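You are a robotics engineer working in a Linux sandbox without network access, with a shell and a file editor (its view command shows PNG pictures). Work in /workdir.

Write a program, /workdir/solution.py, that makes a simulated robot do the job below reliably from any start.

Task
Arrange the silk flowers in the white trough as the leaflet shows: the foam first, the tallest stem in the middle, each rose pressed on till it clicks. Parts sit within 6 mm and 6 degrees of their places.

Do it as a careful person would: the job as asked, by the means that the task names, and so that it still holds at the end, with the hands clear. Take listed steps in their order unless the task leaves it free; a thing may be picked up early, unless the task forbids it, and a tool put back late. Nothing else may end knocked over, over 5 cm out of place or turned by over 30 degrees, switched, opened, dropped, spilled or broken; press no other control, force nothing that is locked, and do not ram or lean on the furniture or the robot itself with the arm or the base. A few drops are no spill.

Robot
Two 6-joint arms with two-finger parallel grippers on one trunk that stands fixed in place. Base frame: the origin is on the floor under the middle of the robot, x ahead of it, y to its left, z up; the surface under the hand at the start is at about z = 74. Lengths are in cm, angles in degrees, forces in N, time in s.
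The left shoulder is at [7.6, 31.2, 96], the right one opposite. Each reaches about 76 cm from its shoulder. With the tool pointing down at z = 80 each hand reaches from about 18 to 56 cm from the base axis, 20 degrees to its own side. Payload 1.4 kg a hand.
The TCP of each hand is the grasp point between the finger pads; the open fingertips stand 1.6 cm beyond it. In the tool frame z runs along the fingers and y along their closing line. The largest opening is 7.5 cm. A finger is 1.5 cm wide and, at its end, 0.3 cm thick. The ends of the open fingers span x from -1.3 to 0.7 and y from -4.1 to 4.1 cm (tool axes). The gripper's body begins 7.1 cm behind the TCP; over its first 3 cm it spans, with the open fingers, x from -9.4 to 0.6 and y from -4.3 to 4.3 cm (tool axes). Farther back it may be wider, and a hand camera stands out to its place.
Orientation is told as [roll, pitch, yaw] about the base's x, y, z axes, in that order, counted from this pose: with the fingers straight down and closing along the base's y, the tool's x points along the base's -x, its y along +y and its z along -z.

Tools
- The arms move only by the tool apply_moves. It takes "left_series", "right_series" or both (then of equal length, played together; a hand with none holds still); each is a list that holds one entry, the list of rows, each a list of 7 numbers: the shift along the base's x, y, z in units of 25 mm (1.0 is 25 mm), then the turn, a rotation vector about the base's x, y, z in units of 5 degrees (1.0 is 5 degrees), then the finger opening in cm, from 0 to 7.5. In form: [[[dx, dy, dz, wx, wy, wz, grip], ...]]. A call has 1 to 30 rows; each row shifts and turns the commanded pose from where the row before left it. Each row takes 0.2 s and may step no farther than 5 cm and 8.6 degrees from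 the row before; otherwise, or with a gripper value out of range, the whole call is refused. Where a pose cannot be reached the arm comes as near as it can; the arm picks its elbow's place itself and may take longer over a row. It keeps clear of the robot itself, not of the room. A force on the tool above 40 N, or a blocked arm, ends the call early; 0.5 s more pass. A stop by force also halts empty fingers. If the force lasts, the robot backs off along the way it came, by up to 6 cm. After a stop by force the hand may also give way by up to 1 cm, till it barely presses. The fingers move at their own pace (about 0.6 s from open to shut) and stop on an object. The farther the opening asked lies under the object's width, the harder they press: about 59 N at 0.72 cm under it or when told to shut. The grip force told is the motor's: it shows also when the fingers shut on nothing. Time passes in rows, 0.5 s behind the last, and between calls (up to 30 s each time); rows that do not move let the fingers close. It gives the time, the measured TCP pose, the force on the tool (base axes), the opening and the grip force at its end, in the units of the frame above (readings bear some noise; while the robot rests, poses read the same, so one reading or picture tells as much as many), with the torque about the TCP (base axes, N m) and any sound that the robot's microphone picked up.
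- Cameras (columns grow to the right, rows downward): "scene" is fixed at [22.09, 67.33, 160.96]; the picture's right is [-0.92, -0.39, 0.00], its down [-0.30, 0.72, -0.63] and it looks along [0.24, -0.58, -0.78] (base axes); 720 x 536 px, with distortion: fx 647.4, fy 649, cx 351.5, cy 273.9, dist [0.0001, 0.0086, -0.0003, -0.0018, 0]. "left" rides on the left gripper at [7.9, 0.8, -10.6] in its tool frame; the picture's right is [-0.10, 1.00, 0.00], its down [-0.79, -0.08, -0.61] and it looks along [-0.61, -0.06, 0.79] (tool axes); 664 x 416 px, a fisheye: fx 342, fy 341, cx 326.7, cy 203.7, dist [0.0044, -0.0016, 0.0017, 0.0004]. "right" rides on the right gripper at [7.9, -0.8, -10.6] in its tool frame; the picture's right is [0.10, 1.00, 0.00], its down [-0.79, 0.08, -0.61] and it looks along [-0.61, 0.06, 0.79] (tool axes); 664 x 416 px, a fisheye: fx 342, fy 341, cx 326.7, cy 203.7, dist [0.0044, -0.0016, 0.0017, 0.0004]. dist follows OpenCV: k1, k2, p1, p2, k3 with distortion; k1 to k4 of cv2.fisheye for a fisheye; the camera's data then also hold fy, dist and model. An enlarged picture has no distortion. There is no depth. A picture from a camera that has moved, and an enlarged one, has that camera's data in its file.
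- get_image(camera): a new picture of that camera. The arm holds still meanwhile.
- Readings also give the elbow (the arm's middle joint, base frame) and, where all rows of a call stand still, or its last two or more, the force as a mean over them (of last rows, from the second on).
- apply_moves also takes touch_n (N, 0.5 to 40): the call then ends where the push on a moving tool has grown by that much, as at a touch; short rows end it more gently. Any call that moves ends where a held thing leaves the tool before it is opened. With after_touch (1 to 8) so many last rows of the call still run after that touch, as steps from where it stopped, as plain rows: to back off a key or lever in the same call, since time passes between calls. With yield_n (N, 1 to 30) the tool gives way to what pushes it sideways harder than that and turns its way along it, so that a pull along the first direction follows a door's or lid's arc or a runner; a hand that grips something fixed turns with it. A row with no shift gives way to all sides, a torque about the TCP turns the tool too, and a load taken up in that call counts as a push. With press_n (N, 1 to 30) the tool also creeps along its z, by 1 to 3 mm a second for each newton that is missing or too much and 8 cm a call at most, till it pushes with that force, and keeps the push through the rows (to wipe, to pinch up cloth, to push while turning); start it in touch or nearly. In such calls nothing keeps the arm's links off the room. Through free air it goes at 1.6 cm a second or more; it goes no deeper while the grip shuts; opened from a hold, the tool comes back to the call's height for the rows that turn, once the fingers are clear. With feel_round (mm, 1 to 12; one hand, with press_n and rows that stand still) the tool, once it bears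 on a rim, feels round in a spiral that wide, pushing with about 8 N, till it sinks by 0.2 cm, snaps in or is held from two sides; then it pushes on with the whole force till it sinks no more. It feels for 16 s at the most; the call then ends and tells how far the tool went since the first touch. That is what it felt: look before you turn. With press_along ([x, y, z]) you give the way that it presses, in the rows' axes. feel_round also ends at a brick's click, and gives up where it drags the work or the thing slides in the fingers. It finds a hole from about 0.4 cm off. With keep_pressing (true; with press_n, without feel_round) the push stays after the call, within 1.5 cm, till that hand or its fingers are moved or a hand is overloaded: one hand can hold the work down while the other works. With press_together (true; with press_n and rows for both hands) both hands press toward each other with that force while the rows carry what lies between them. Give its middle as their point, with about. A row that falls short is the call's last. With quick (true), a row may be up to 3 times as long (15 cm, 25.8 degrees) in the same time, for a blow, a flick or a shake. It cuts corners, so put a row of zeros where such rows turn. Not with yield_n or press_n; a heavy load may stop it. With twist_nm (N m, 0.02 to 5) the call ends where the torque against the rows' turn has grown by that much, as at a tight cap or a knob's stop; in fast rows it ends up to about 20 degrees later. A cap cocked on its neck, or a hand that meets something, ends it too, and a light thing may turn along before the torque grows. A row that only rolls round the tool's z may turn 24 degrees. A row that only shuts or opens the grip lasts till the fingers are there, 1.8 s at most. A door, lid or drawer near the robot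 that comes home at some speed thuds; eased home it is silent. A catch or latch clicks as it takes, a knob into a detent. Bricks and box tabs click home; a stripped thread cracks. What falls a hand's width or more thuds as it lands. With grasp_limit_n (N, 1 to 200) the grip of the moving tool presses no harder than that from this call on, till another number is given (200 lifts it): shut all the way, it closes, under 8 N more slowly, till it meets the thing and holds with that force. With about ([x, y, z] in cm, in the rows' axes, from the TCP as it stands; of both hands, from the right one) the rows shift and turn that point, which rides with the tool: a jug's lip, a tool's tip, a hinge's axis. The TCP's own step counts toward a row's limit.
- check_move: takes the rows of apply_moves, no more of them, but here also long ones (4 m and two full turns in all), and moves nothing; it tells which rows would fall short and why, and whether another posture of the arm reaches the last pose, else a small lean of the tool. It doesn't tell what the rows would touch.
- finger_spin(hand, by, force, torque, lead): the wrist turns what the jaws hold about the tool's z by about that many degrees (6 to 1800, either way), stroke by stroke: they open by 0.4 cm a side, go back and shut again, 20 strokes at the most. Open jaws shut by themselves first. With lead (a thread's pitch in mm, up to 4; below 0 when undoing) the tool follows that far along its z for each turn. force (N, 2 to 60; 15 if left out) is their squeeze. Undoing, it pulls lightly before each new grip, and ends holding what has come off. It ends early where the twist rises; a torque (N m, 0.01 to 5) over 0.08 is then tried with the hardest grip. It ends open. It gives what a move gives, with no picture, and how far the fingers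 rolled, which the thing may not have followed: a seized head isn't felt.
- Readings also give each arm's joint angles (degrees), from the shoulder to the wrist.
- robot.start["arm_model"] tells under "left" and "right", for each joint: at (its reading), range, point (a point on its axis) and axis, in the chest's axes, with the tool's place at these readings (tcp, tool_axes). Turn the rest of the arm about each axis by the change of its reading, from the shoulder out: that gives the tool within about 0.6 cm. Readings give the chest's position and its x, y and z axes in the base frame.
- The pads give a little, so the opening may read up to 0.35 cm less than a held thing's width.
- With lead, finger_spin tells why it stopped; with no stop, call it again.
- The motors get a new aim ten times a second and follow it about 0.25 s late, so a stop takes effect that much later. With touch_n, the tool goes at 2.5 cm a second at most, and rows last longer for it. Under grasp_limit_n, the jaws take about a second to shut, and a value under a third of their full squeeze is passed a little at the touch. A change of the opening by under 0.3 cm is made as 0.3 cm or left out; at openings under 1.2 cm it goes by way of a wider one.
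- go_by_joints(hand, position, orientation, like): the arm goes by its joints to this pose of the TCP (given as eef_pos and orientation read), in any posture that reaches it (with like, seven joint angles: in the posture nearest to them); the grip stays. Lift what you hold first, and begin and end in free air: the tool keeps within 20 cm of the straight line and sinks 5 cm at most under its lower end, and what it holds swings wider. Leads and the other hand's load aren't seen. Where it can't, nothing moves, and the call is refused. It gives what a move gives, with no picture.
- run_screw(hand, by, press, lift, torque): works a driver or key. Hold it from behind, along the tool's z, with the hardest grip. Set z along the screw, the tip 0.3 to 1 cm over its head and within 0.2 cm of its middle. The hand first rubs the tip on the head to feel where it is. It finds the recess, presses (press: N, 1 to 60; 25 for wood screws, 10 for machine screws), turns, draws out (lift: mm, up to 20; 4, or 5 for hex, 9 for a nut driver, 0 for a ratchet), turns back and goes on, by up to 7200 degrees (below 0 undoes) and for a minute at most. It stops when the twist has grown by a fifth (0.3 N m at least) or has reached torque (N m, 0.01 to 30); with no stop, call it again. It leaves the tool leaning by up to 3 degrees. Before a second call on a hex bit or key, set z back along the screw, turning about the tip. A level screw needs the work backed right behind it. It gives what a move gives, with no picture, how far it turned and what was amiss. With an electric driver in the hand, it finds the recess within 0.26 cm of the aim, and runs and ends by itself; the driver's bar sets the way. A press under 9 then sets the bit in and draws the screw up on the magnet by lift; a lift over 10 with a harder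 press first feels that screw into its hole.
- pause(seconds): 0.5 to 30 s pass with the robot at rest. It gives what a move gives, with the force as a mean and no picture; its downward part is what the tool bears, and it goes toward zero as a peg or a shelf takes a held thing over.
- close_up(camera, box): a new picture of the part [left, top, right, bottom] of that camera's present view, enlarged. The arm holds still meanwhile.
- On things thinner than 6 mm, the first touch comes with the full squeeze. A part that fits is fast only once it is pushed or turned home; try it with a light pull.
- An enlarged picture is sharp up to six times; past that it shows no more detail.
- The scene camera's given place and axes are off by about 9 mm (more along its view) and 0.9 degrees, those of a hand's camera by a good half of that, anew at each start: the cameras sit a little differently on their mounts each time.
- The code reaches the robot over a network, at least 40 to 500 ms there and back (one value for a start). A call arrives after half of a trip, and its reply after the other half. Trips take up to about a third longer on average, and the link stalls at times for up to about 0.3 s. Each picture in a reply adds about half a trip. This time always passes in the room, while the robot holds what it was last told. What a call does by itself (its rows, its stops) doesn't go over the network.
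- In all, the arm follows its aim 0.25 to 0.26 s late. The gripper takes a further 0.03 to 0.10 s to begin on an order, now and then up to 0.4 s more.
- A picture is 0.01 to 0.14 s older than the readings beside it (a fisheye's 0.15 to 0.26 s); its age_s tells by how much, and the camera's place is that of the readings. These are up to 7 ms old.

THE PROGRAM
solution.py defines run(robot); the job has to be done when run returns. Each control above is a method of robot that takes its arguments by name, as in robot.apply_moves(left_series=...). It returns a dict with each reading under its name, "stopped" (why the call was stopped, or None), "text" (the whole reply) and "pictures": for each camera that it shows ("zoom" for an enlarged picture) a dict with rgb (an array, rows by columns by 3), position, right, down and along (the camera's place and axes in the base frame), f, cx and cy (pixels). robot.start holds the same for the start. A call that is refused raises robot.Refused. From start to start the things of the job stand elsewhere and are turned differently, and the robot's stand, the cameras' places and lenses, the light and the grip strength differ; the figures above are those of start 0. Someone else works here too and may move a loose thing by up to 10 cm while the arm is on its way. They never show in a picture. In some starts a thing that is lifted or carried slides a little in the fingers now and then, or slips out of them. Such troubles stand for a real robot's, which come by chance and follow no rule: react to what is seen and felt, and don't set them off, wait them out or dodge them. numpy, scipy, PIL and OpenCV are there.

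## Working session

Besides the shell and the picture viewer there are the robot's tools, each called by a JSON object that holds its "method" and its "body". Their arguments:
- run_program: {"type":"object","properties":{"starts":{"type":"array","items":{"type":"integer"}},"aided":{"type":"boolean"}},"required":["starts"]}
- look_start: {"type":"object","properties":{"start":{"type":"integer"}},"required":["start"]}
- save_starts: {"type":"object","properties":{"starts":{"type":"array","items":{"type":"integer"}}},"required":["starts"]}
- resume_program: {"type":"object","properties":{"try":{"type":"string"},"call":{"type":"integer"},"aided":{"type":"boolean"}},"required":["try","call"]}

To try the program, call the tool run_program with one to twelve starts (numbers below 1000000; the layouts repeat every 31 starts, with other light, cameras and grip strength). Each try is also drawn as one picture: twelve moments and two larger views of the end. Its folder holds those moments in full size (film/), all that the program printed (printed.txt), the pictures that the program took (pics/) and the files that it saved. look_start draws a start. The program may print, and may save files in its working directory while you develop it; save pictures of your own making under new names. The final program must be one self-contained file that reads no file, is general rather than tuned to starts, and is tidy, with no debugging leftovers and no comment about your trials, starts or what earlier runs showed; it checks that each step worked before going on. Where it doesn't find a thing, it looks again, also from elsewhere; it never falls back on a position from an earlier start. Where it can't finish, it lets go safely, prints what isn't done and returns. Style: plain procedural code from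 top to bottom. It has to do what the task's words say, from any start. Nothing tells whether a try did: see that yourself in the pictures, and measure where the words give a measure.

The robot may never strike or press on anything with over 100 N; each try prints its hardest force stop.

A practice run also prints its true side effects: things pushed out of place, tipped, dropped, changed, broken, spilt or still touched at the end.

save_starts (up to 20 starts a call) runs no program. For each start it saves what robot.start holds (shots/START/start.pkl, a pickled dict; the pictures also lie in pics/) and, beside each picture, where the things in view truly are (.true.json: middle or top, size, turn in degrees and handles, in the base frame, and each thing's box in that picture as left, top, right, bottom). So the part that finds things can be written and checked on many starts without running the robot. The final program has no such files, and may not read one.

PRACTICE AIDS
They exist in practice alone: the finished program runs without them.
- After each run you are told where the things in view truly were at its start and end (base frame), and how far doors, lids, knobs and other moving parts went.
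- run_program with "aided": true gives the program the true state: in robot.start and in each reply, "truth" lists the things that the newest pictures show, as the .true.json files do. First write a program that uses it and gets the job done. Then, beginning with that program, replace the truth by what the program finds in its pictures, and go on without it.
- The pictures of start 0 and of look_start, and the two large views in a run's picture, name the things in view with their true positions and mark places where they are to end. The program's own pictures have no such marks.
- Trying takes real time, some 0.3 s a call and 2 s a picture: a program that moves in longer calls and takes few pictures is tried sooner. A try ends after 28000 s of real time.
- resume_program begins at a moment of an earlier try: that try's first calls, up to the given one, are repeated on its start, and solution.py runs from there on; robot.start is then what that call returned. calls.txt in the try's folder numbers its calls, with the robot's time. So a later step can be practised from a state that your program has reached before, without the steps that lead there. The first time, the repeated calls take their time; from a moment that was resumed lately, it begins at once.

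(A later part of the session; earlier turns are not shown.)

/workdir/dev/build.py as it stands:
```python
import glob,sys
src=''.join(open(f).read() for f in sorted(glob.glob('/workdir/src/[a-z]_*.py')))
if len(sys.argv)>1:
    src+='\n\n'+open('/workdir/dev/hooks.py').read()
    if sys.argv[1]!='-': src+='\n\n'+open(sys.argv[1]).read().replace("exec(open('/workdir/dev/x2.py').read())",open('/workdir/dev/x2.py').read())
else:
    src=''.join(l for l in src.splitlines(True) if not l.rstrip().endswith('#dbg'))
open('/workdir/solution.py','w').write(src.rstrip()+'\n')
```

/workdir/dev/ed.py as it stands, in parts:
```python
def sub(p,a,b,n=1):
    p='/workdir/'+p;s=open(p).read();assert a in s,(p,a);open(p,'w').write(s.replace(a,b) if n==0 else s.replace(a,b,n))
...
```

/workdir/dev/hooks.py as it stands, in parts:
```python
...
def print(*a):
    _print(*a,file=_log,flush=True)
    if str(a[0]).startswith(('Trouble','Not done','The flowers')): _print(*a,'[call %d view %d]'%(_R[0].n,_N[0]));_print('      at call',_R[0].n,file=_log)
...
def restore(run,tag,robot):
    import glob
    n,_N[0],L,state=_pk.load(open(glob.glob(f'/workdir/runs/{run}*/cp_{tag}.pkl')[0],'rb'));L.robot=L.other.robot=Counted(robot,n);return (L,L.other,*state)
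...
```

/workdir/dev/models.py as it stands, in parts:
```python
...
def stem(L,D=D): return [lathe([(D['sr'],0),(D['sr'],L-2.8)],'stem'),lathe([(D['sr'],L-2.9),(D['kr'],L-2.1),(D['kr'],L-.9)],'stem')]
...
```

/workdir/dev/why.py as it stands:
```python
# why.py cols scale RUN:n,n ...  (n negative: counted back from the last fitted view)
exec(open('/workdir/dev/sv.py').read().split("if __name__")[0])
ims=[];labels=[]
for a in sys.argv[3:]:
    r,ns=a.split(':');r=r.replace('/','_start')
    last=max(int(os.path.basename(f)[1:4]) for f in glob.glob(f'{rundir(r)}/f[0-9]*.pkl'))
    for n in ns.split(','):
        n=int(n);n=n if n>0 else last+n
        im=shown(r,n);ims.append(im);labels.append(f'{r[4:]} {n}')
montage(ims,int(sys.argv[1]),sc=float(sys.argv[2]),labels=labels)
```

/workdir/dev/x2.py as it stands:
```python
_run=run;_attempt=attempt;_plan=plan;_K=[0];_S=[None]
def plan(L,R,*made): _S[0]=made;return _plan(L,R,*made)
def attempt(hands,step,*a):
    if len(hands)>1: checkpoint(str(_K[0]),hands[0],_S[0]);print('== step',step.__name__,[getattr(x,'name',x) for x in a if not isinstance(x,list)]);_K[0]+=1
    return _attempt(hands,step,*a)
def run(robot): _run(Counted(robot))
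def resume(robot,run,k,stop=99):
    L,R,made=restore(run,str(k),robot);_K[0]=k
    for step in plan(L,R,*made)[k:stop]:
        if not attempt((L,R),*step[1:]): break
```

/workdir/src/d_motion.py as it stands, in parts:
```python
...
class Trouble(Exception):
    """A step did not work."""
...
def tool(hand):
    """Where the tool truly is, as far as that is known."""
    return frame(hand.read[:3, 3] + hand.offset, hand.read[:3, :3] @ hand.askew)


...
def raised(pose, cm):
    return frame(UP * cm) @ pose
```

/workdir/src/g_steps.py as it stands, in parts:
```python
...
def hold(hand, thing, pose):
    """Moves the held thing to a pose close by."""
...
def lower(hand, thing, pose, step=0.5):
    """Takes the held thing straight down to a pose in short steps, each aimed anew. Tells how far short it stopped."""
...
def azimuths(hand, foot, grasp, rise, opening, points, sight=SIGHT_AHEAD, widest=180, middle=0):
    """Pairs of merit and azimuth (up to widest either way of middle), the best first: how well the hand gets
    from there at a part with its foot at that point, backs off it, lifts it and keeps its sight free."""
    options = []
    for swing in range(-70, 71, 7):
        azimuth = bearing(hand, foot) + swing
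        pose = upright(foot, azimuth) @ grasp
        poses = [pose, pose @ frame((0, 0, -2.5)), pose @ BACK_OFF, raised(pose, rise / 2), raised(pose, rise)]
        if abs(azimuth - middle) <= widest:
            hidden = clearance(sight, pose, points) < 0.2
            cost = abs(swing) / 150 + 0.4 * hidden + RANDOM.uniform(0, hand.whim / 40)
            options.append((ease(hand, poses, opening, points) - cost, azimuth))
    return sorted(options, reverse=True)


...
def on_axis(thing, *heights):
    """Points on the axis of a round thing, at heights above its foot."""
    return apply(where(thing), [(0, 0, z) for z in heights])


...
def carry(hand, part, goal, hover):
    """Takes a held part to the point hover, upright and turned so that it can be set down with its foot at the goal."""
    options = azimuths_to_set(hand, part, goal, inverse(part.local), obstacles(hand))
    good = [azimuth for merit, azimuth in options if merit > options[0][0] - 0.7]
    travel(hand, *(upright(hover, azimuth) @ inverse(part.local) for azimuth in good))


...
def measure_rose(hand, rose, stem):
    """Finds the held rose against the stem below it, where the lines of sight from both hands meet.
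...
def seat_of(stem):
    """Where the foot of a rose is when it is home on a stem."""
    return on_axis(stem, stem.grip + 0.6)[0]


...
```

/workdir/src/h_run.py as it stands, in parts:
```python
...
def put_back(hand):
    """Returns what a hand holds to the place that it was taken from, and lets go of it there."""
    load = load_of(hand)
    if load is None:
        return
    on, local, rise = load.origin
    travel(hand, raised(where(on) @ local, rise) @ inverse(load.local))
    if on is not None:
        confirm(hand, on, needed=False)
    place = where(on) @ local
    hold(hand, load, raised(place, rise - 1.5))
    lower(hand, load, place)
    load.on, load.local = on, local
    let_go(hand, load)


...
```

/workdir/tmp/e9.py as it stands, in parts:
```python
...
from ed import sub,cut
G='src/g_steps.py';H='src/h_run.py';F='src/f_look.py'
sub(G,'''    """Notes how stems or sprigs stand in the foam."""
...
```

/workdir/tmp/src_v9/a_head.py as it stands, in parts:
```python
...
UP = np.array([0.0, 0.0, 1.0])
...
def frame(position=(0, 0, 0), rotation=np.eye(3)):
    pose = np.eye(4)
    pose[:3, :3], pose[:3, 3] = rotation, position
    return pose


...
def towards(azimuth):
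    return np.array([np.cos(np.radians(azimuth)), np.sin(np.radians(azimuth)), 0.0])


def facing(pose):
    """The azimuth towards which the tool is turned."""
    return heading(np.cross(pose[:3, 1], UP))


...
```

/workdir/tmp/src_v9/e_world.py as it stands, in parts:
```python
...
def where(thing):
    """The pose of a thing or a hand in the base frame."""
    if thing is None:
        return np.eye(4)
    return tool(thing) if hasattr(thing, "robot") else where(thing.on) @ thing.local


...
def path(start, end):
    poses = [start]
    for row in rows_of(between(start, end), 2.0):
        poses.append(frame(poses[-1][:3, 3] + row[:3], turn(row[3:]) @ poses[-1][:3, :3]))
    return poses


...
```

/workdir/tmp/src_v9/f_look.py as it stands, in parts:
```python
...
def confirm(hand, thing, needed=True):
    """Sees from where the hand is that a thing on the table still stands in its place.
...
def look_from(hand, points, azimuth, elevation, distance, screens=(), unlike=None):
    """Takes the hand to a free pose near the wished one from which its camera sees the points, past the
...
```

{"method": "run_program", "body": {"starts": [213,244,237,245,217,219,222,229]}}

```text
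start 213: the program ran to its end; ended at 1188 s after 936 calls; force stops 0; side effects: none; picture: runs/074_start213/film.png
truly, at the start (base frame, cm): white trough middle [49.7, 4.1, 76.9], turned -90.0 degrees; foam block middle [37.1, -0.1, 77.3], turned -90.0 degrees; short stem middle [45.8, 42.7, 80.7], turned -65.0 degrees; medium stem middle [48.6, 48.1, 82.5], turned -65.0 degrees; tall stem middle [55.3, 34.6, 84.3], turned -65.0 degrees; medium stem middle [52.1, 41.4, 82.5], turned -65.0 degrees; short stem middle [48.9, 35.9, 80.7], turned -65.0 degrees; leaf sprig middle [39.7, 44.2, 81.8], turned -65.0 degrees; leaf sprig middle [46.0, 30.6, 81.8], turned -65.0 degrees; blue silk rose middle [53.4, -30.9, 77.4], turned -121.0 degrees; white silk rose middle [58.1, -37.7, 77.4], turned -121.0 degrees; pink silk rose middle [57.1, -24.9, 77.4], turned -121.0 degrees; white silk rose middle [65.3, -25.7, 77.4], turned -121.0 degrees; blue silk rose middle [61.7, -31.7, 77.4], turned -121.0 degrees; stem stand middle [47.8, 39.5, 76.1], turned -65.0 degrees; flower head stand middle [58.3, -29.7, 75.1], turned -121.0 degrees
truly, at the end (base frame, cm): white trough middle [49.7, 4.1, 76.9], turned -90.0 degrees; foam block middle [49.8, 4.0, 78.0], turned -90.0 degrees; short stem middle [49.7, 13.2, 83.1], turned 143.0 degrees; medium stem middle [49.8, 8.6, 84.9], turned -153.0 degrees; tall stem middle [49.8, 4.0, 86.7], turned -99.0 degrees; medium stem middle [49.9, -0.6, 84.9], turned -65.0 degrees; short stem middle [49.9, -5.1, 83.1], turned -34.0 degrees; leaf sprig middle [49.8, 17.3, 84.2], turned -42.0 degrees; leaf sprig middle [49.7, -9.3, 84.2], turned -124.0 degrees; blue silk rose middle [50.0, -5.0, 89.6],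 turned -83.0 degrees; white silk rose middle [49.8, 8.6, 93.2], turned -71.0 degrees; pink silk rose middle [49.8, 4.0, 96.8], turned -83.0 degrees; white silk rose middle [49.9, -0.6, 93.2], turned -70.0 degrees; blue silk rose middle [49.4, 13.1, 89.6], turned -83.0 degrees; stem stand middle [47.7, 39.5, 76.1], turned -66.0 degrees; flower head stand middle [58.0, -29.6, 75.1], turned -121.0 degrees
The flowers are arranged. [call 936 view 155]

start 244: the program ran to its end; ended at 1335 s after 1027 calls; force stops 0; side effects: none; picture: runs/074_start244/film.png
truly, at the start (base frame, cm): white trough middle [49.7, 4.1, 76.9], turned -90.0 degrees; foam block middle [37.1, -0.1, 77.3], turned -90.0 degrees; short stem middle [45.8, 42.7, 80.7], turned -65.0 degrees; medium stem middle [48.6, 48.1, 82.5], turned -66.0 degrees; tall stem middle [55.3, 34.6, 84.3], turned -66.0 degrees; medium stem middle [52.1, 41.4, 82.5], turned -66.0 degrees; short stem middle [48.9, 35.8, 80.7], turned -65.0 degrees; leaf sprig middle [39.7, 44.2, 81.8], turned -65.0 degrees; leaf sprig middle [46.0, 30.6, 81.8], turned -65.0 degrees; blue silk rose middle [53.4, -30.9, 77.4], turned -121.0 degrees; white silk rose middle [58.1, -37.8, 77.4], turned -121.0 degrees; pink silk rose middle [57.0, -24.9, 77.4], turned -121.0 degrees; white silk rose middle [65.3, -25.8, 77.4], turned -121.0 degrees; blue silk rose middle [61.7, -31.8, 77.4], turned -121.0 degrees; stem stand middle [47.8, 39.5, 76.1], turned -65.0 degrees; flower head stand middle [58.2, -29.7, 75.1], turned -121.0 degrees
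truly, at the end (base frame, cm): white trough middle [49.7, 4.1, 76.9], turned -90.0 degrees; foam block middle [49.8, 4.0, 78.0], turned -90.0 degrees; short stem middle [50.0, 13.3, 83.1], turned 145.0 degrees; medium stem middle [49.8, 8.6, 84.9], turned -117.0 degrees; tall stem middle [49.9, 4.0, 86.7], turned -99.0 degrees; medium stem middle [49.9, -0.6, 84.9], turned -63.0 degrees; short stem middle [49.8, -5.2, 83.1], turned -42.0 degrees; leaf sprig middle [49.8, 17.2, 84.1], turned -41.0 degrees; leaf sprig middle [49.8, -9.3, 84.2], turned -126.0 degrees; blue silk rose middle [49.8, -5.2, 89.6], turned -61.0 degrees; white silk rose middle [49.8, 8.6, 93.2], turned -104.0 degrees; pink silk rose middle [49.9, 4.0, 96.8], turned -83.0 degrees; white silk rose middle [49.9, -0.6, 93.2], turned -69.0 degrees; blue silk rose middle [50.1, 13.3, 89.6], turned -40.0 degrees; stem stand middle [47.7, 39.4, 76.1], turned -65.0 degrees; flower head stand middle [57.9, -29.7, 75.1], turned -121.0 degrees
The flowers are arranged. [call 1027 view 181]

start 237: the program ran to its end; ended at 1569 s after 1030 calls; force stops 0; side effects: none; picture: runs/074_start237/film.png
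truly, at the start (base frame, cm): white trough middle [47.5, 3.2, 76.9], turned -102.0 degrees; foam block middle [36.7, 4.1, 77.3], turned -90.0 degrees; short stem middle [52.4, 44.1, 80.7], turned -108.0 degrees; medium stem middle [58.1, 46.2, 82.5], turned -108.0 degrees; tall stem middle [53.8, 31.7, 84.3], turned -108.0 degrees; medium stem middle [56.2, 38.9, 82.5], turned -108.0 degrees; short stem middle [50.0, 37.0, 80.7], turned -108.0 degrees; leaf sprig middle [49.0, 49.3, 81.8], turned -108.0 degrees; leaf sprig middle [44.3, 35.1, 81.8], turned -108.0 degrees; blue silk rose middle [43.1, -33.8, 77.4], turned -96.0 degrees; white silk rose middle [50.2, -38.2, 77.4], turned -96.0 degrees; pink silk rose middle [43.9, -26.9, 77.4], turned -96.0 degrees; white silk rose middle [51.7, -24.2, 77.4], turned -96.0 degrees; blue silk rose middle [51.0, -31.2, 77.4], turned -96.0 degrees; flower head stand middle [47.0, -30.8, 75.1], turned -96.0 degrees; stem stand middle [51.7, 40.4, 76.1], turned -108.0 degrees
truly, at the end (base frame, cm): white trough middle [47.5, 3.2, 76.9], turned -102.0 degrees; foam block middle [47.5, 3.1, 78.0], turned -102.0 degrees; short stem middle [49.3, 12.1, 83.1], turned -154.0 degrees; medium stem middle [48.4, 7.6, 84.9], turned -147.0 degrees; tall stem middle [47.5, 3.1, 86.7], turned -147.0 degrees; medium stem middle [46.6, -1.4, 84.9], turned -93.0 degrees; short stem middle [45.6, -5.9, 83.1], turned -38.0 degrees; leaf sprig middle [50.1, 16.0, 84.2], turned -87.0 degrees; leaf sprig middle [45.0, -9.7, 84.2], turned -178.0 degrees; blue silk rose middle [49.3, 12.1, 89.6], turned -53.0 degrees; white silk rose middle [48.4, 7.6, 93.2], turned -45.0 degrees; pink silk rose middle [47.5, 3.1, 96.8], turned -72.0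 degrees; white silk rose middle [46.6, -1.4, 93.2], turned -55.0 degrees; blue silk rose middle [45.6, -5.9, 89.6], turned -35.0 degrees; flower head stand middle [46.7, -30.7, 75.1], turned -97.0 degrees; stem stand middle [51.6, 40.4, 76.1], turned -108.0 degrees
Trouble: the foam is not seen at the trough. [call 49 view 12]
The flowers are arranged. [call 1030 view 176]

start 245: the program ran to its end; ended at 1420 s after 974 calls; force stops 0; side effects: none; picture: runs/074_start245/film.png
truly, at the start (base frame, cm): white trough middle [47.1, 3.3, 76.9], turned -106.0 degrees; foam block middle [36.7, 4.1, 77.3], turned -90.0 degrees; short stem middle [54.3, 40.6, 80.7], turned -98.0 degrees; medium stem middle [59.5, 43.7, 82.5], turned -98.0 degrees; tall stem middle [58.0, 28.7, 84.3], turned -98.0 degrees; medium stem middle [59.0, 36.2, 82.5], turned -98.0 degrees; short stem middle [53.3, 33.2, 80.7], turned -98.0 degrees; leaf sprig middle [50.0, 45.1, 81.8], turned -98.0 degrees; leaf sprig middle [48.0, 30.2, 81.8], turned -98.0 degrees; blue silk rose middle [47.6, -33.0, 77.4], turned -76.0 degrees; white silk rose middle [55.8, -34.5, 77.4], turned -76.0 degrees; pink silk rose middle [45.9, -26.2, 77.4], turned -76.0 degrees; white silk rose middle [52.3, -20.9, 77.4], turned -76.0 degrees; blue silk rose middle [54.0, -27.7, 77.4], turned -76.0 degrees; flower head stand middle [50.1, -28.7, 75.1], turned -76.0 degrees; stem stand middle [54.3, 36.8, 76.1], turned -98.0 degrees
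truly, at the end (base frame, cm): white trough middle [47.2, 3.3, 76.9], turned -106.0 degrees; foam block middle [47.2, 3.1, 78.0], turned -106.0 degrees; short stem middle [49.7, 12.0, 83.1], turned -166.0 degrees; medium stem middle [48.5, 7.5, 84.9], turned -159.0 degrees; tall stem middle [47.2, 3.1, 86.7], turned -128.0 degrees; medium stem middle [45.9, -1.2, 84.9], turned -114.0 degrees; short stem middle [44.6, -5.7, 83.1], turned -115.0 degrees; leaf sprig middle [51.0, 15.9, 84.2], turned -76.0 degrees; leaf sprig middle [43.7, -9.4, 84.2], turned -172.0 degrees; blue silk rose middle [49.7, 12.0, 89.6], turned -54.0 degrees; white silk rose middle [48.5, 7.5, 93.2], turned -22.0 degrees; pink silk rose middle [47.2, 3.1, 96.8], turned -38.0 degrees; white silk rose middle [45.9, -1.2, 93.2], turned -41.0 degrees; blue silk rose middle [44.6, -5.7, 89.6], turned -56.0 degrees; flower head stand middle [49.8, -28.7, 75.1], turned -75.0 degrees; stem stand middle [54.3, 36.8, 76.1], turned -97.0 degrees
Trouble: the foam is not seen at the trough. [call 45 view 12]
Trouble: the trough is not seen well enough. [call 97 view 23]
The flowers are arranged. [call 974 view 169]

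start 217: the program ran to its end; ended at 1675 s after 1157 calls; force stops 0; side effects: none; picture: runs/074_start217/film.png
truly, at the start (base frame, cm): white trough middle [50.7, 4.6, 76.9], turned -91.0 degrees; foam block middle [36.7, 4.1, 77.3], turned -90.0 degrees; short stem middle [54.1, 40.8, 80.7], turned -105.0 degrees; medium stem middle [59.7, 43.1, 82.5], turned -106.0 degrees; tall stem middle [56.2, 28.5, 84.3], turned -106.0 degrees; medium stem middle [58.1, 35.8, 82.5], turned -106.0 degrees; short stem middle [52.1, 33.6, 80.7], turned -105.0 degrees; leaf sprig middle [50.5, 45.8, 81.8], turned -105.0 degrees; leaf sprig middle [46.5, 31.4, 81.8], turned -105.0 degrees; blue silk rose middle [42.4, -36.1, 77.4], turned -73.0 degrees; white silk rose middle [50.6, -37.3, 77.4], turned -73.0 degrees; pink silk rose middle [40.3, -29.4, 77.4], turned -73.0 degrees; white silk rose middle [46.5, -23.9, 77.4], turned -73.0 degrees; blue silk rose middle [48.5, -30.6, 77.4], turned -73.0 degrees; flower head stand middle [44.7, -31.8, 75.1], turned -73.0 degrees; stem stand middle [53.6, 37.0, 76.1], turned -105.0 degrees
truly, at the end (base frame, cm): white trough middle [50.7, 4.6, 76.9], turned -91.0 degrees; foam block middle [50.7, 4.5, 78.0], turned -91.0 degrees; short stem middle [50.9, 13.7, 83.1], turned -154.0 degrees; medium stem middle [50.8, 9.2, 84.9], turned -144.0 degrees; tall stem middle [50.8, 4.5, 86.7], turned -133.0 degrees; medium stem middle [50.6, -0.1, 84.9], turned -90.0 degrees; short stem middle [50.6, -4.6, 83.1], turned -46.0 degrees; leaf sprig middle [51.0, 17.7, 84.1], turned -76.0 degrees; leaf sprig middle [50.6, -8.5, 84.2], turned -161.0 degrees; blue silk rose middle [50.9, 13.7, 89.6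], turned -62.0 degrees; white silk rose middle [50.8, 9.2, 93.2], turned -30.0 degrees; pink silk rose middle [50.8, 4.5, 96.8], turned -62.0 degrees; white silk rose middle [50.6, -0.1, 93.2], turned -32.0 degrees; blue silk rose middle [50.6, -4.6, 89.6], turned -50.0 degrees; flower head stand middle [44.6, -31.8, 75.1], turned -72.0 degrees; stem stand middle [53.5, 37.0, 76.1], turned -105.0 degrees
Trouble: the leaf sprig does not go into its hole. [call 988 view 169]
The flowers are arranged. [call 1157 view 195]

start 219: the program ran to its end; ended at 1583 s after 1281 calls; force stops 0; side effects: none; picture: runs/074_start219/film.png
truly, at the start (base frame, cm): white trough middle [49.2, 3.1, 76.9], turned -73.0 degrees; foam block middle [36.7, 4.1, 77.3], turned -90.0 degrees; short stem middle [51.1, 38.9, 80.7], turned -80.0 degrees; medium stem middle [55.2, 43.4, 82.5], turned -80.0 degrees; tall stem middle [58.3, 28.7, 84.3], turned -80.0 degrees; medium stem middle [56.9, 36.1, 82.5], turned -80.0 degrees; short stem middle [52.4, 31.5, 80.7], turned -80.0 degrees; leaf sprig middle [45.7, 41.9, 81.8], turned -80.0 degrees; leaf sprig middle [48.3, 27.1, 81.8], turned -80.0 degrees; blue silk rose middle [48.6, -33.1, 77.4], turned -115.0 degrees; white silk rose middle [53.9, -39.4, 77.4], turned -115.0 degrees; pink silk rose middle [51.6, -26.7, 77.4], turned -115.0 degrees; white silk rose middle [59.9, -26.8, 77.4], turned -115.0 degrees; blue silk rose middle [56.9, -33.1, 77.4], turned -115.0 degrees; stem stand middle [52.3, 35.3, 76.1], turned -80.0 degrees; flower head stand middle [53.3, -31.4, 75.1], turned -115.0 degrees
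truly, at the end (base frame, cm): white trough middle [49.2, 3.1, 76.9], turned -73.0 degrees; foam block middle [49.1, 3.0, 78.0], turned -73.0 degrees; short stem middle [46.6, 12.0, 83.1], turned -83.0 degrees; medium stem middle [47.8, 7.3, 84.9], turned -137.0 degrees; tall stem middle [49.1, 3.0, 86.7], turned -112.0 degrees; medium stem middle [50.4, -1.4, 84.9], turned -80.0 degrees; short stem middle [51.7, -5.8, 83.1], turned -47.0 degrees; leaf sprig middle [45.3, 15.8, 84.2], turned -165.0 degrees; leaf sprig middle [53.1, -9.7, 84.2], turned -122.0 degrees; blue silk rose middle [46.7, 12.2, 89.6], turned -97.0 degrees; white silk rose middle [47.8, 7.3, 93.2], turned -76.0 degrees; pink silk rose middle [49.1, 3.0, 96.8], turned -103.0 degrees; white silk rose middle [50.4, -1.4, 93.2], turned -90.0 degrees; blue silk rose middle [51.7, -5.8, 89.6], turned -65.0 degrees; flower head stand middle [53.0, -31.4, 75.1], turned -116.0 degrees; stem stand middle [52.2, 35.3, 76.1], turned -80.0 degrees
The flowers are arranged. [call 1281 view 216]

start 222: the program ran to its end; ended at 1553 s after 923 calls; force stops 0; side effects: none; picture: runs/074_start222/film.png
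truly, at the start (base frame, cm): white trough middle [49.1, 4.4, 76.9], turned -74.0 degrees; foam block middle [36.7, 4.1, 77.3], turned -90.0 degrees; short stem middle [51.6, 41.0, 80.7], turned -109.0 degrees; medium stem middle [57.3, 43.0, 82.5], turned -109.0 degrees; tall stem middle [52.9, 28.6, 84.3], turned -109.0 degrees; medium stem middle [55.3, 35.7, 82.5], turned -109.0 degrees; short stem middle [49.1, 33.9, 80.7], turned -109.0 degrees; leaf sprig middle [48.2, 46.2, 81.8], turned -109.0 degrees; leaf sprig middle [43.3, 32.1, 81.8], turned -109.0 degrees; blue silk rose middle [49.7, -33.6, 77.4], turned -68.0 degrees; white silk rose middle [58.0, -34.0, 77.4], turned -68.0 degrees; pink silk rose middle [47.1, -27.1, 77.4], turned -68.0 degrees; white silk rose middle [52.8, -21.0, 77.4], turned -68.0 degrees; blue silk rose middle [55.4, -27.5, 77.4], turned -68.0 degrees; stem stand middle [50.8, 37.3, 76.1], turned -109.0 degrees; flower head stand middle [51.7, -29.0, 75.1], turned -68.0 degrees
truly, at the end (base frame, cm): white trough middle [49.1, 4.4, 76.9], turned -74.0 degrees; foam block middle [49.1, 4.3, 78.0], turned -74.0 degrees; short stem middle [46.5, 13.1, 83.1], turned 177.0 degrees; medium stem middle [47.8, 8.7, 84.9], turned -151.0 degrees; tall stem middle [49.0, 4.3, 86.7], turned -137.0 degrees; medium stem middle [50.3, -0.2, 84.9], turned -83.0 degrees; short stem middle [51.7, -4.4, 83.1], turned -38.0 degrees; leaf sprig middle [45.4, 17.0, 84.1], turned 156.0 degrees; leaf sprig middle [52.9, -8.2, 84.2], turned -130.0 degrees; blue silk rose middle [46.5, 13.1, 89.6], turned -81.0 degrees; white silk rose middle [50.3, -0.2, 93.2], turned -31.0 degrees; pink silk rose middle [49.0, 4.3, 96.8], turned -27.0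 degrees; white silk rose middle [47.8, 8.7, 93.2], turned -77.0 degrees; blue silk rose middle [51.8, -4.2, 89.6], turned -70.0 degrees; flower head stand middle [51.4, -29.1, 75.1], turned -68.0 degrees; stem stand middle [50.8, 37.3, 76.1], turned -109.0 degrees
The flowers are arranged. [call 923 view 157]

start 229: the program ran to its end; ended at 1280 s after 1061 calls; force stops 0; side effects: none; picture: runs/074_start229/film.png
truly, at the start (base frame, cm): white trough middle [49.7, 4.1, 76.9], turned -90.0 degrees; foam block middle [36.7, 5.4, 77.3], turned -86.0 degrees; short stem middle [51.7, 44.0, 80.7], turned -122.0 degrees; medium stem middle [57.7, 44.6, 82.5], turned -122.0 degrees; tall stem middle [50.0, 31.7, 84.3], turned -122.0 degrees; medium stem middle [54.0, 38.1, 82.5], turned -122.0 degrees; short stem middle [47.6, 37.7, 80.7], turned -122.0 degrees; leaf sprig middle [49.6, 49.9, 81.8], turned -122.0 degrees; leaf sprig middle [41.6, 37.3, 81.8], turned -122.0 degrees; blue silk rose middle [50.5, -34.0, 77.4], turned -98.0 degrees; white silk rose middle [57.5, -38.5, 77.4], turned -98.0 degrees; pink silk rose middle [51.4, -27.1, 77.4], turned -98.0 degrees; white silk rose middle [59.3, -24.6, 77.4], turned -98.0 degrees; blue silk rose middle [58.4, -31.5, 77.4], turned -98.0 degrees; stem stand middle [50.1, 40.6, 76.1], turned -122.0 degrees; flower head stand middle [54.4, -31.0, 75.1], turned -98.0 degrees
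truly, at the end (base frame, cm): white trough middle [49.7, 4.1, 76.9], turned -90.0 degrees; foam block middle [49.8, 4.2, 78.0], turned -90.0 degrees; short stem middle [49.7, 13.4, 83.1], turned 151.0 degrees; medium stem middle [49.7, 8.8, 84.9], turned -153.0 degrees; tall stem middle [49.8, 4.2, 86.7], turned -155.0 degrees; medium stem middle [49.8, -0.4, 84.9], turned -127.0 degrees; short stem middle [49.8, -5.0, 83.1], turned 159.0 degrees; leaf sprig middle [49.5, 17.2, 84.2], turned -99.0 degrees; leaf sprig middle [50.0, -9.0, 84.2], turned 155.0 degrees; blue silk rose middle [49.8, -5.0, 89.6], turned -40.0 degrees; white silk rose middle [49.7, 8.8, 93.2], turned -40.0 degrees; pink silk rose middle [49.8, 4.2, 96.8], turned -56.0 degrees; white silk rose middle [49.8, -0.4, 93.2], turned -48.0 degrees; blue silk rose middle [49.7, 13.4, 89.6], turned -85.0 degrees; stem stand middle [50.2, 40.5, 76.1], turned -123.0 degrees; flower head stand middle [54.1, -31.0, 75.1], turned -98.0 degrees
Trouble: the leaf sprig is not seen over the foam. [call 948 view 162]
The flowers are arranged. [call 1061 view 182]
```

```bash
cd /workdir; python3 dev/build.py; grep -h -c . runs/074_*/log.txt; grep -E "Trouble|^az |straighten" runs/074_*/log.txt | sed 's/runs.074_start//; s/.log.txt//' | cut -c1-70 | tr '\n' ';'
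```

```text
669
858
957
684
800
760
781
721
213:az 50.50737877289283;213:az 9.828896567444954;213:az 48.132947315211574;213:az 40.98724299551499;213:az 45.10015733231215;217:az 44.77146035978381;217:az 45.38412597090297;217:az 48.46882232944537;217:az 47.966763009814734;217:az 45.41713117779023;217:straighten right blue rose 1.2089703778952052;217:straighten left blue rose 0.5581168490686068;217:straighten right pink rose 1.4533333333333334;217:Trouble: the leaf sprig does not go into its hole.;217:straighten right pink rose 1.4066666666666667;219:az 28.236985703877238;219:az 11.306896660025215;219:az 33.19645882794721;219:az 20.436238839862774;219:az 16.34138356239131;219:straighten left blue rose 1.275622500231043;219:straighten right white rose 0.6035536807315405;219:straighten left white rose 0.8043541464946774;219:straighten right white rose 0.7939082949978282;219:straighten right pink rose 1.3426099806194718;219:straighten right blue rose 0.32426052446384235;219:straighten right white rose 0.6467400797166116;222:az 22.873672864037133;222:az 18.927210388193043;222:az 33.83706540456605;222:az 8.319133899599429;222:az 45.2914363544458;229:az 50.603842445701844;229:az 8.813145104542217;229:az 47.90381785914275;229:az 46.99688427435376;229:az 44.60758451145077;229:straighten left blue rose 0.5976845106098636;229:Trouble: the leaf sprig is not seen over the foam.;229:straighten left blue rose 0.19316222035567804;237:Trouble: the foam is not seen at the trough.;237:az 45.34030689643672;237:az 50.5891675953291;237:az 42.308034266697156;237:az 48.499565353456774;237:az 30.508906349660652;237:straighten right blue rose 0.6426090161723957;237:straighten right white rose 1.4533333333333334;244:az 51.22882349367668;244:az 51.60017058175691;244:az 48.396424026090735;244:az 6.837771015178506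;244:az 44.83747737306649;244:straighten right white rose 1.4066666666666667;244:straighten left white rose 0.8599135523985543;244:straighten right pink rose 1.3861790605221604;245:Trouble: the foam is not seen at the trough.;245:Trouble: the trough is not seen well enough.;245:az 35.638257209773855;245:az 45.917185445857776;245:az 44.90415093289416;245:az 49.86570039282444;245:az 40.168169848077234;
```

```bash
cd /workdir; cmp solution.py <(python3 dev/build.py >/dev/null; cat solution.py) ; grep -n -B14 "Trouble" runs/074_start245/log.txt runs/074_start237/log.txt | cut -d/ -f3- | cut -c1-170 | head -60; python3 dev/why.py 3 0.75 074/245:11,12,23 074/237:11,12 074/229:162
```

```text
log.txt-34-   anchor right trough [ -2.32   0.68 -10.87] none
log.txt-35-   look left [-40.  50.  37.] cost 0.8 0
log.txt-36-   fit [9] 8 foam q 0.98 [36.74  4.16 73.95] moved [ 0.12 -0.02 -0.05] [ 0.  -0.  -0.1] 0.0s
log.txt-37-   anchor left foam [-0.04 -0.12 -0.12] 0.0
log.txt-38-   fit [10] 8 foam q 0.97 [36.64  4.1  74.08] moved [ 0.14 -0.11  0.08] [ 0.  -0.1  0.1] 0.0s
log.txt-39-   anchor left foam [-0.11 -0.12  0.1 ] 0.0
log.txt-40-   look right [15. 35. 44.] cost 1.0 0
log.txt-41-   fit [11] 5 white q 0.72 [43.1   7.31 73.85] moved [-1.91 -4.01 -0.15] [-5.8  0.2 -2.2] 0.4s
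log.txt-42-   anchor right trough [-0.9   1.99 -2.16] 5.4
log.txt-43-   look right [45. 27. 40.] cost 2.9 0
log.txt-44-   fit [12] 5 white q 0.82 [46.9   4.13 75.09] moved [1.05 0.68 1.09] [ 0.6 -3.4  1.3] 0.4s
log.txt-45-   anchor right trough [ 0.58 -0.01  0.95] 0.8
log.txt-46-   fit [11, 12] 8 foam q 0.40 [45.65  6.39 82.03] moved [-1.42 -1.39  0.3 ] [ 1.1 -1.4  0.6] 0.9s
log.txt-47-foam off [-0.76 -1.21  8.03] lean [ 1.3 -1.2] yaw 3.5
log.txt:48:Trouble: the foam is not seen at the trough.
--
log.txt-73-   fit [19] 5 white q 0.85 [46.    5.43 74.45] moved [ 0.5  -0.12  0.45] [ 0.2 -0.6 -1. ] 0.4s
log.txt-74-   anchor right trough [ 0.09 -0.2  -0.27] 0.0
log.txt-75-   fit [18, 19] 8 foam q 0.89 [46.23  5.79 80.38] moved [-0.06 -0.05  0.06] [ 0.3  0.  -0.1] 0.1s
log.txt-76-foam off [0.08 0.01 6.38] lean [ 0.3 -0.1] yaw -0.2
log.txt-77-lower -0.36 0.00 127.5 [46.35  5.31 84.29] [-0.7, -20.6, -104.9] F [1.6, 0.0, -1.1] w 3.24 26.4 off [-0.59  2.02 -0.23] ask [-0.8  0.  -1.3]  
log.txt-78-   look right [29. 37. 40.] cost 2.0 0
log.txt-79-   fit [20] 5 white q 0.77 [46.02  6.38 73.64] moved [-0.45 -0.33 -0.36] [-0.8  0.5  0.2] 0.4s
log.txt-80-   anchor right trough [-0.22  0.63  0.  ] 0.6
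log.txt-81-   look right [ 4. 16. 40.] cost 3.0 0
log.txt-82-   fit [21] 5 white q 0.60 [46.41  5.67 74.09] moved [0.21 0.24 0.09] [-0.2 -0.1 -0.2] 0.4s
log.txt-83-   fit [22] 5 white q 0.82 [46.72  5.36 75.  ] moved [0.44 0.62 1.  ] [-1.  -5.1  1.9] 0.2s
log.txt-84-   fit [22] 5 white q 0.87 [55.66  9.22 71.09] moved [0.22 0.07 0.22] [ 0.1 -2.   0.4] 0.1s
log.txt-85-   anchor right trough [-0.32  1.62  1.63] 1.4
log.txt-86-   fit [23] 5 white q 0.36 [46.14  6.08 74.03] moved [-0.05 -0.06  0.03] [-1.  -0.1  0. ] 0.4s
log.txt:87:Trouble: the trough is not seen well enough.
--
log.txt-34-   anchor right trough [-1.25 -1.94 -8.58] none
log.txt-35-   look left [-40.  50.  37.] cost 0.8 0
log.txt-36-   fit [9] 8 foam q 0.94 [37.02  3.95 74.02] moved [0.   0.08 0.02] [-0.1 -0.   0.1] 0.0s
log.txt-37-   anchor left foam [0.11 0.02 0.06] 0.0
log.txt-38-   fit [10] 8 foam q 0.92 [36.67  4.05 74.09] moved [-0.1  -0.32  0.09] [ 0.5  2.  -0.1] 0.1s
log.txt-39-   anchor left foam [-0.4  -0.3  -0.05] 0.2
log.txt-40-   look right [15. 35. 48.] cost 2.0 0
log.txt-41-   fit [11] 5 white q 0.94 [45.85  2.02 73.17] moved [ 0.32 -1.87 -0.83] [-4.3 -1.4 -1.9] 0.1s
log.txt-42-   anchor right trough [ 0.33  0.81 -0.88] 0.8
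log.txt-43-   look right [45. 27. 40.] cost 2.9 0
log.txt-44-   fit [12] 5 white q 0.91 [48.06  1.98 74.15] moved [0.27 0.11 0.15] [-0.3 -3.1 -2.1] 0.0s
log.txt-45-   anchor right trough [-0.02  1.29 -0.71] 2.3
log.txt-46-   fit [11, 12] 8 foam q 0.45 [47.68  1.18 82.04] moved [0.84 0.11 0.35] [ 0.8 -1.9 -1.7] 0.8s
log.txt-47-foam off [ 1.55 -0.02  8.04] lean [ 1.2 -1.9] yaw -0.4
log.txt:48:Trouble: the foam is not seen at the trough.
```

View /workdir/tmp/a.png

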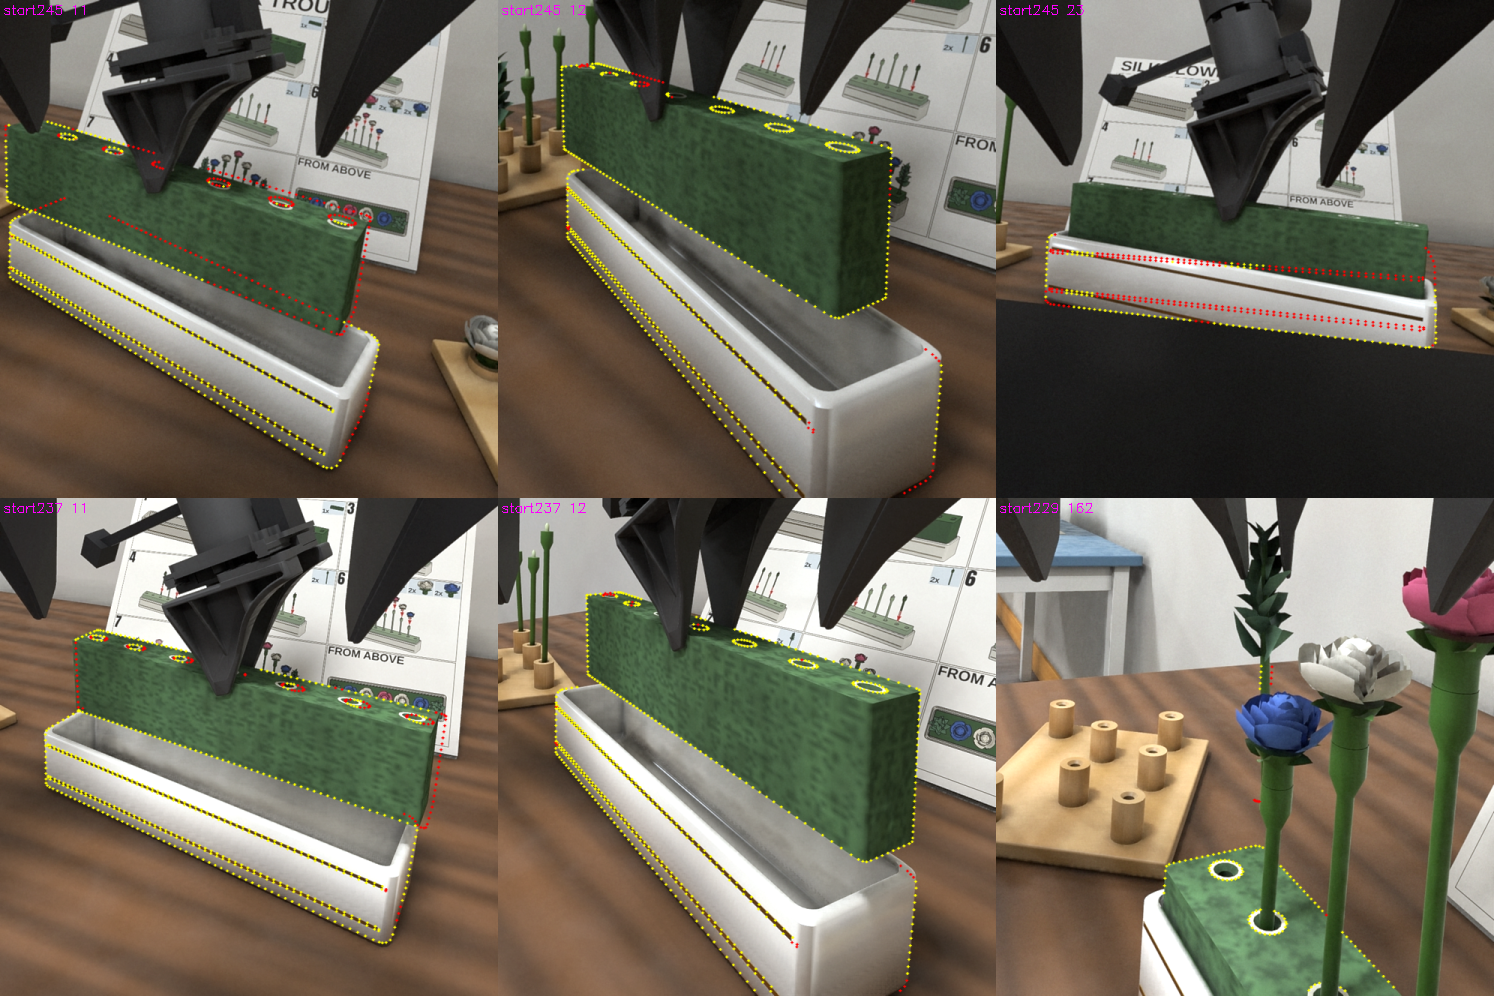

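```bash
cd /workdir; grep -n -i "checkpoint\|== step" runs/074_start213/log.txt | sed -n 20,28p | cut -c1-150; cat > dev/x13.py <<'E'
exec(open('/workdir/dev/x2.py').read())
def put_rose(hand,rose,stem,foam):
    carry(hand, rose, seat_of(stem), seat_of(stem) + UP * 3.4)
    print('AZ',facing(tool(hand)),hand.whim)
    if hand.whim==6:
        look_from(hand.other, np.r_[on_axis(stem, stem.grip - 3, stem.grip), on_axis(rose, 0, 0.5)], -15, 12, 33)
        confirm(hand.other, foam, needed=False)
        measure_rose(hand, rose, stem)
    raise Trouble('test')
def run(robot):
    L,R,made=restore('074_start213','11',robot);_K[0]=11
    attempt((L,R),*plan(L,R,*made)[11][1:])
    for hand in (L,R):
        for step in (withdraw, put_back, withdraw): attempt([hand], step, hand)
E
python3 dev/build.py dev/x13.py
```

```text
368:== step set_rose ['right', 'white rose', 'medium stem', 'foam']
426:== checkpoint 10 call 623 t 803.5
427:== step set_rose ['right', 'white rose', 'medium stem', 'foam']
486:== checkpoint 11 call 716 t 920.0
487:== step set_rose ['right', 'pink rose', 'tall stem', 'foam']
550:== checkpoint 12 call 801 t 1022.3
551:== step look_over ['left', 'right', 'foam']
568:== checkpoint 13 call 809 t 1031.5
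569:== step set_stem ['left', 'leaf sprig', 'foam', 13.2]
```

{"method": "resume_program", "body": {"try": "074_start213", "call": 716, "aided": false}}

```text
start 213: the program ran to its end; ended at 1030 s after 84 calls; force stops 0; side effects: none; picture: runs/075_start213/film.png
truly, at the start (base frame, cm): white trough middle [49.7, 4.1, 76.9], turned -90.0 degrees; foam block middle [37.1, -0.1, 77.3], turned -90.0 degrees; short stem middle [45.8, 42.7, 80.7], turned -65.0 degrees; medium stem middle [48.6, 48.1, 82.5], turned -65.0 degrees; tall stem middle [55.3, 34.6, 84.3], turned -65.0 degrees; medium stem middle [52.1, 41.4, 82.5], turned -65.0 degrees; short stem middle [48.9, 35.9, 80.7], turned -65.0 degrees; leaf sprig middle [39.7, 44.2, 81.8], turned -65.0 degrees; leaf sprig middle [46.0, 30.6, 81.8], turned -65.0 degrees; blue silk rose middle [53.4, -30.9, 77.4], turned -121.0 degrees; white silk rose middle [58.1, -37.7, 77.4], turned -121.0 degrees; pink silk rose middle [57.1, -24.9, 77.4], turned -121.0 degrees; white silk rose middle [65.3, -25.7, 77.4], turned -121.0 degrees; blue silk rose middle [61.7, -31.7, 77.4], turned -121.0 degrees; stem stand middle [47.8, 39.5, 76.1], turned -65.0 degrees; flower head stand middle [58.3, -29.7, 75.1], turned -121.0 degrees
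truly, at the end (base frame, cm): white trough middle [49.7, 4.1, 76.9], turned -90.0 degrees; foam block middle [49.8, 4.0, 78.0], turned -90.0 degrees; short stem middle [49.9, 13.3, 83.1], turned 145.0 degrees; medium stem middle [49.8, 8.6, 84.9], turned -153.0 degrees; tall stem middle [49.6, 3.9, 86.7], turned -99.0 degrees; medium stem middle [49.9, -0.6, 84.9], turned -65.0 degrees; short stem middle [49.8, -5.2, 83.1], turned -34.0 degrees; leaf sprig middle [39.7, 44.2, 81.8], turned -65.0 degrees; leaf sprig middle [46.0, 30.6, 81.8], turned -65.0 degrees; blue silk rose middle [49.8, -5.2, 89.6], turned -84.0 degrees; white silk rose middle [49.8, 8.6, 93.2], turned -71.0 degrees; pink silk rose middle [47.8, -23.8, 75.5], turned 115.0 degrees; white silk rose middle [49.9, -0.6, 93.2], turned -70.0 degrees; blue silk rose middle [50.1, 13.6, 89.6], turned -81.0 degrees; stem stand middle [47.8, 39.5, 76.1], turned -65.0 degrees; flower head stand middle [58.0, -29.7, 75.1], turned -121.0 degrees
Trouble: test. [call 733 view 118]
Trouble: test. [call 745 view 122]
Trouble: test. [call 754 view 123]
Trouble: test. [call 761 view 124]
Trouble: test. [call 768 view 125]
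Trouble: test. [call 775 view 126]
```

```bash
cd /workdir; python3 dev/build.py; grep -E "AZ|anchor right|lower|back off" runs/075_start213/log.txt | cut -c1-150 | tail -22
```

```text
   anchor right rose stand [-0.05  0.07 -0.51] 0.1
   anchor right rose stand [-0.3   0.19 -0.78] 0.2
AZ 45.29997268958562 0.0
AZ 45.53657324191187 6.0
AZ 38.82300426344462 12.0
AZ 44.56790364939562 18.0
AZ 45.366762260874935 18.0
AZ 45.618900883733275 18.0
   anchor right rose stand [-0.38  0.33 -1.36] 0.5
lower 0.80 1.28 1018.9 [ 57.66 -24.83  78.66] [-2.3, -50.6, 6.0] F [0.9, 0.9, 3.1] w 3.65 52.9 off [ 0.24 -0.33 -0.83] ask [-1.9  2.8  0.1]  
back off [-0.7  -0.07  0.71] [1.5, 1.5, 1.5, 1.5, 1.5, 1.5, 1.5]
```

```bash
cd /workdir; python3 - <<'E'
import sys;sys.path.insert(0,'dev')
from ed import *
sub('src/g_steps.py','hand.whim / 40','hand.whim / 25')
sub('src/h_run.py','''    place = where(on) @ local
    hold(hand, load, raised(place, rise - 1.5))
    lower(hand, load, place)
''','''    ahead = facing(tool(hand))
    for shift in [np.zeros(3)] + [0.4 * towards(ahead + side) for side in (0, 180, 90, 270, 45, 225, 135, 315)]:
        place = frame(shift) @ where(on) @ local
        hold(hand, load, raised(place, rise - 1.5))
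        if lower(hand, load, place) < 0.45:
            break
''')
sub('src/h_run.py','"""Returns what a hand holds to the place that it was taken from, and lets go of it there."""','"""Returns what a hand holds to where it was taken from, and lets go once it has found its seat there."""')
E
python3 dev/build.py dev/x13.py
```

```text
(no output)
```

{"method": "resume_program", "body": {"try": "074_start213", "call": 716, "aided": false}}

```text
start 213: the program ran to its end; ended at 1070 s after 118 calls; force stops 0; side effects: none; picture: runs/076_start213/film.png
truly, at the start (base frame, cm): white trough middle [49.7, 4.1, 76.9], turned -90.0 degrees; foam block middle [37.1, -0.1, 77.3], turned -90.0 degrees; short stem middle [45.8, 42.7, 80.7], turned -65.0 degrees; medium stem middle [48.6, 48.1, 82.5], turned -65.0 degrees; tall stem middle [55.3, 34.6, 84.3], turned -65.0 degrees; medium stem middle [52.1, 41.4, 82.5], turned -65.0 degrees; short stem middle [48.9, 35.9, 80.7], turned -65.0 degrees; leaf sprig middle [39.7, 44.2, 81.8], turned -65.0 degrees; leaf sprig middle [46.0, 30.6, 81.8], turned -65.0 degrees; blue silk rose middle [53.4, -30.9, 77.4], turned -121.0 degrees; white silk rose middle [58.1, -37.7, 77.4], turned -121.0 degrees; pink silk rose middle [57.1, -24.9, 77.4], turned -121.0 degrees; white silk rose middle [65.3, -25.7, 77.4], turned -121.0 degrees; blue silk rose middle [61.7, -31.7, 77.4], turned -121.0 degrees; stem stand middle [47.8, 39.5, 76.1], turned -65.0 degrees; flower head stand middle [58.3, -29.7, 75.1], turned -121.0 degrees
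truly, at the end (base frame, cm): white trough middle [49.7, 4.1, 76.9], turned -90.0 degrees; foam block middle [49.8, 4.0, 78.0], turned -90.0 degrees; short stem middle [49.9, 13.3, 83.1], turned 145.0 degrees; medium stem middle [49.8, 8.6, 84.9], turned -153.0 degrees; tall stem middle [49.6, 3.9, 86.7], turned -99.0 degrees; medium stem middle [49.9, -0.6, 84.9], turned -65.0 degrees; short stem middle [49.8, -5.2, 83.1], turned -34.0 degrees; leaf sprig middle [39.7, 44.2, 81.8], turned -65.0 degrees; leaf sprig middle [46.0, 30.6, 81.8], turned -65.0 degrees; blue silk rose middle [49.8, -5.2, 89.6], turned -84.0 degrees; white silk rose middle [49.8, 8.6, 93.2], turned -71.0 degrees; pink silk rose middle [57.0, -24.9, 77.4], turned -124.0 degrees; white silk rose middle [49.9, -0.6, 93.2], turned -70.0 degrees; blue silk rose middle [50.1, 13.6, 89.6], turned -81.0 degrees; stem stand middle [47.8, 39.5, 76.1], turned -65.0 degrees; flower head stand middle [58.2, -29.6, 75.1], turned -122.0 degrees
Trouble: test. [call 735 view 118]
Trouble: test. [call 747 view 122]
Trouble: test. [call 756 view 123]
Trouble: test. [call 763 view 124]
Trouble: test. [call 770 view 125]
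Trouble: test. [call 777 view 126]
```

```bash
cd /workdir; python3 dev/build.py; grep -E "AZ|anchor right|lower|back off|rose off" runs/076_start213/log.txt | cut -c1-150 | tail -22
```

```text
   anchor right rose stand [-0.03  0.16 -0.52] 0.1
   anchor right rose stand [-0.3   0.2  -0.83] 0.3
AZ 44.5980044776872 0.0
AZ 45.14964561848645 6.0
rose off [-0.44  0.39  2.65] lean [-3.1  2.3] yaw 45.3 gap [-0.05 -0.06 -0.02] [-0.14  0.08  0.08]
AZ 38.52498977209272 12.0
AZ 44.49257236494035 18.0
AZ 45.06107708576477 18.0
AZ 45.18498445479554 18.0
   anchor right rose stand [-0.35  0.22 -1.59] 0.4
lower 0.73 1.32 1016.8 [ 57.55 -24.64  78.47] [-2.2, -50.4, 5.7] F [-6.0, -1.1, 9.5] w 3.65 53.7 off [ 0.2  -0.23 -0.79] ask [-2.1  2.8  0.1]  
lower 0.83 1.50 1035.7 [ 58.05 -24.68  78.57] [-1.8, -50.5, 5.3] F [-2.2, 0.5, 5.3] w 3.65 53.6 off [ 0.2  -0.23 -0.79] ask [-2.1  2.8  0.1]  
lower 0.16 1.24 1059.1 [ 57.18 -24.75  77.9 ] [-2.0, -50.3, 5.3] F [1.5, 0.6, 0.7] w 3.65 53.5 off [ 0.2  -0.23 -0.79] ask [-2.1  2.8  0.1]  
back off [-0.7  -0.06  0.71] [1.0, 1.0, 1.2, 1.5, 1.5, 1.5, 1.5]
```

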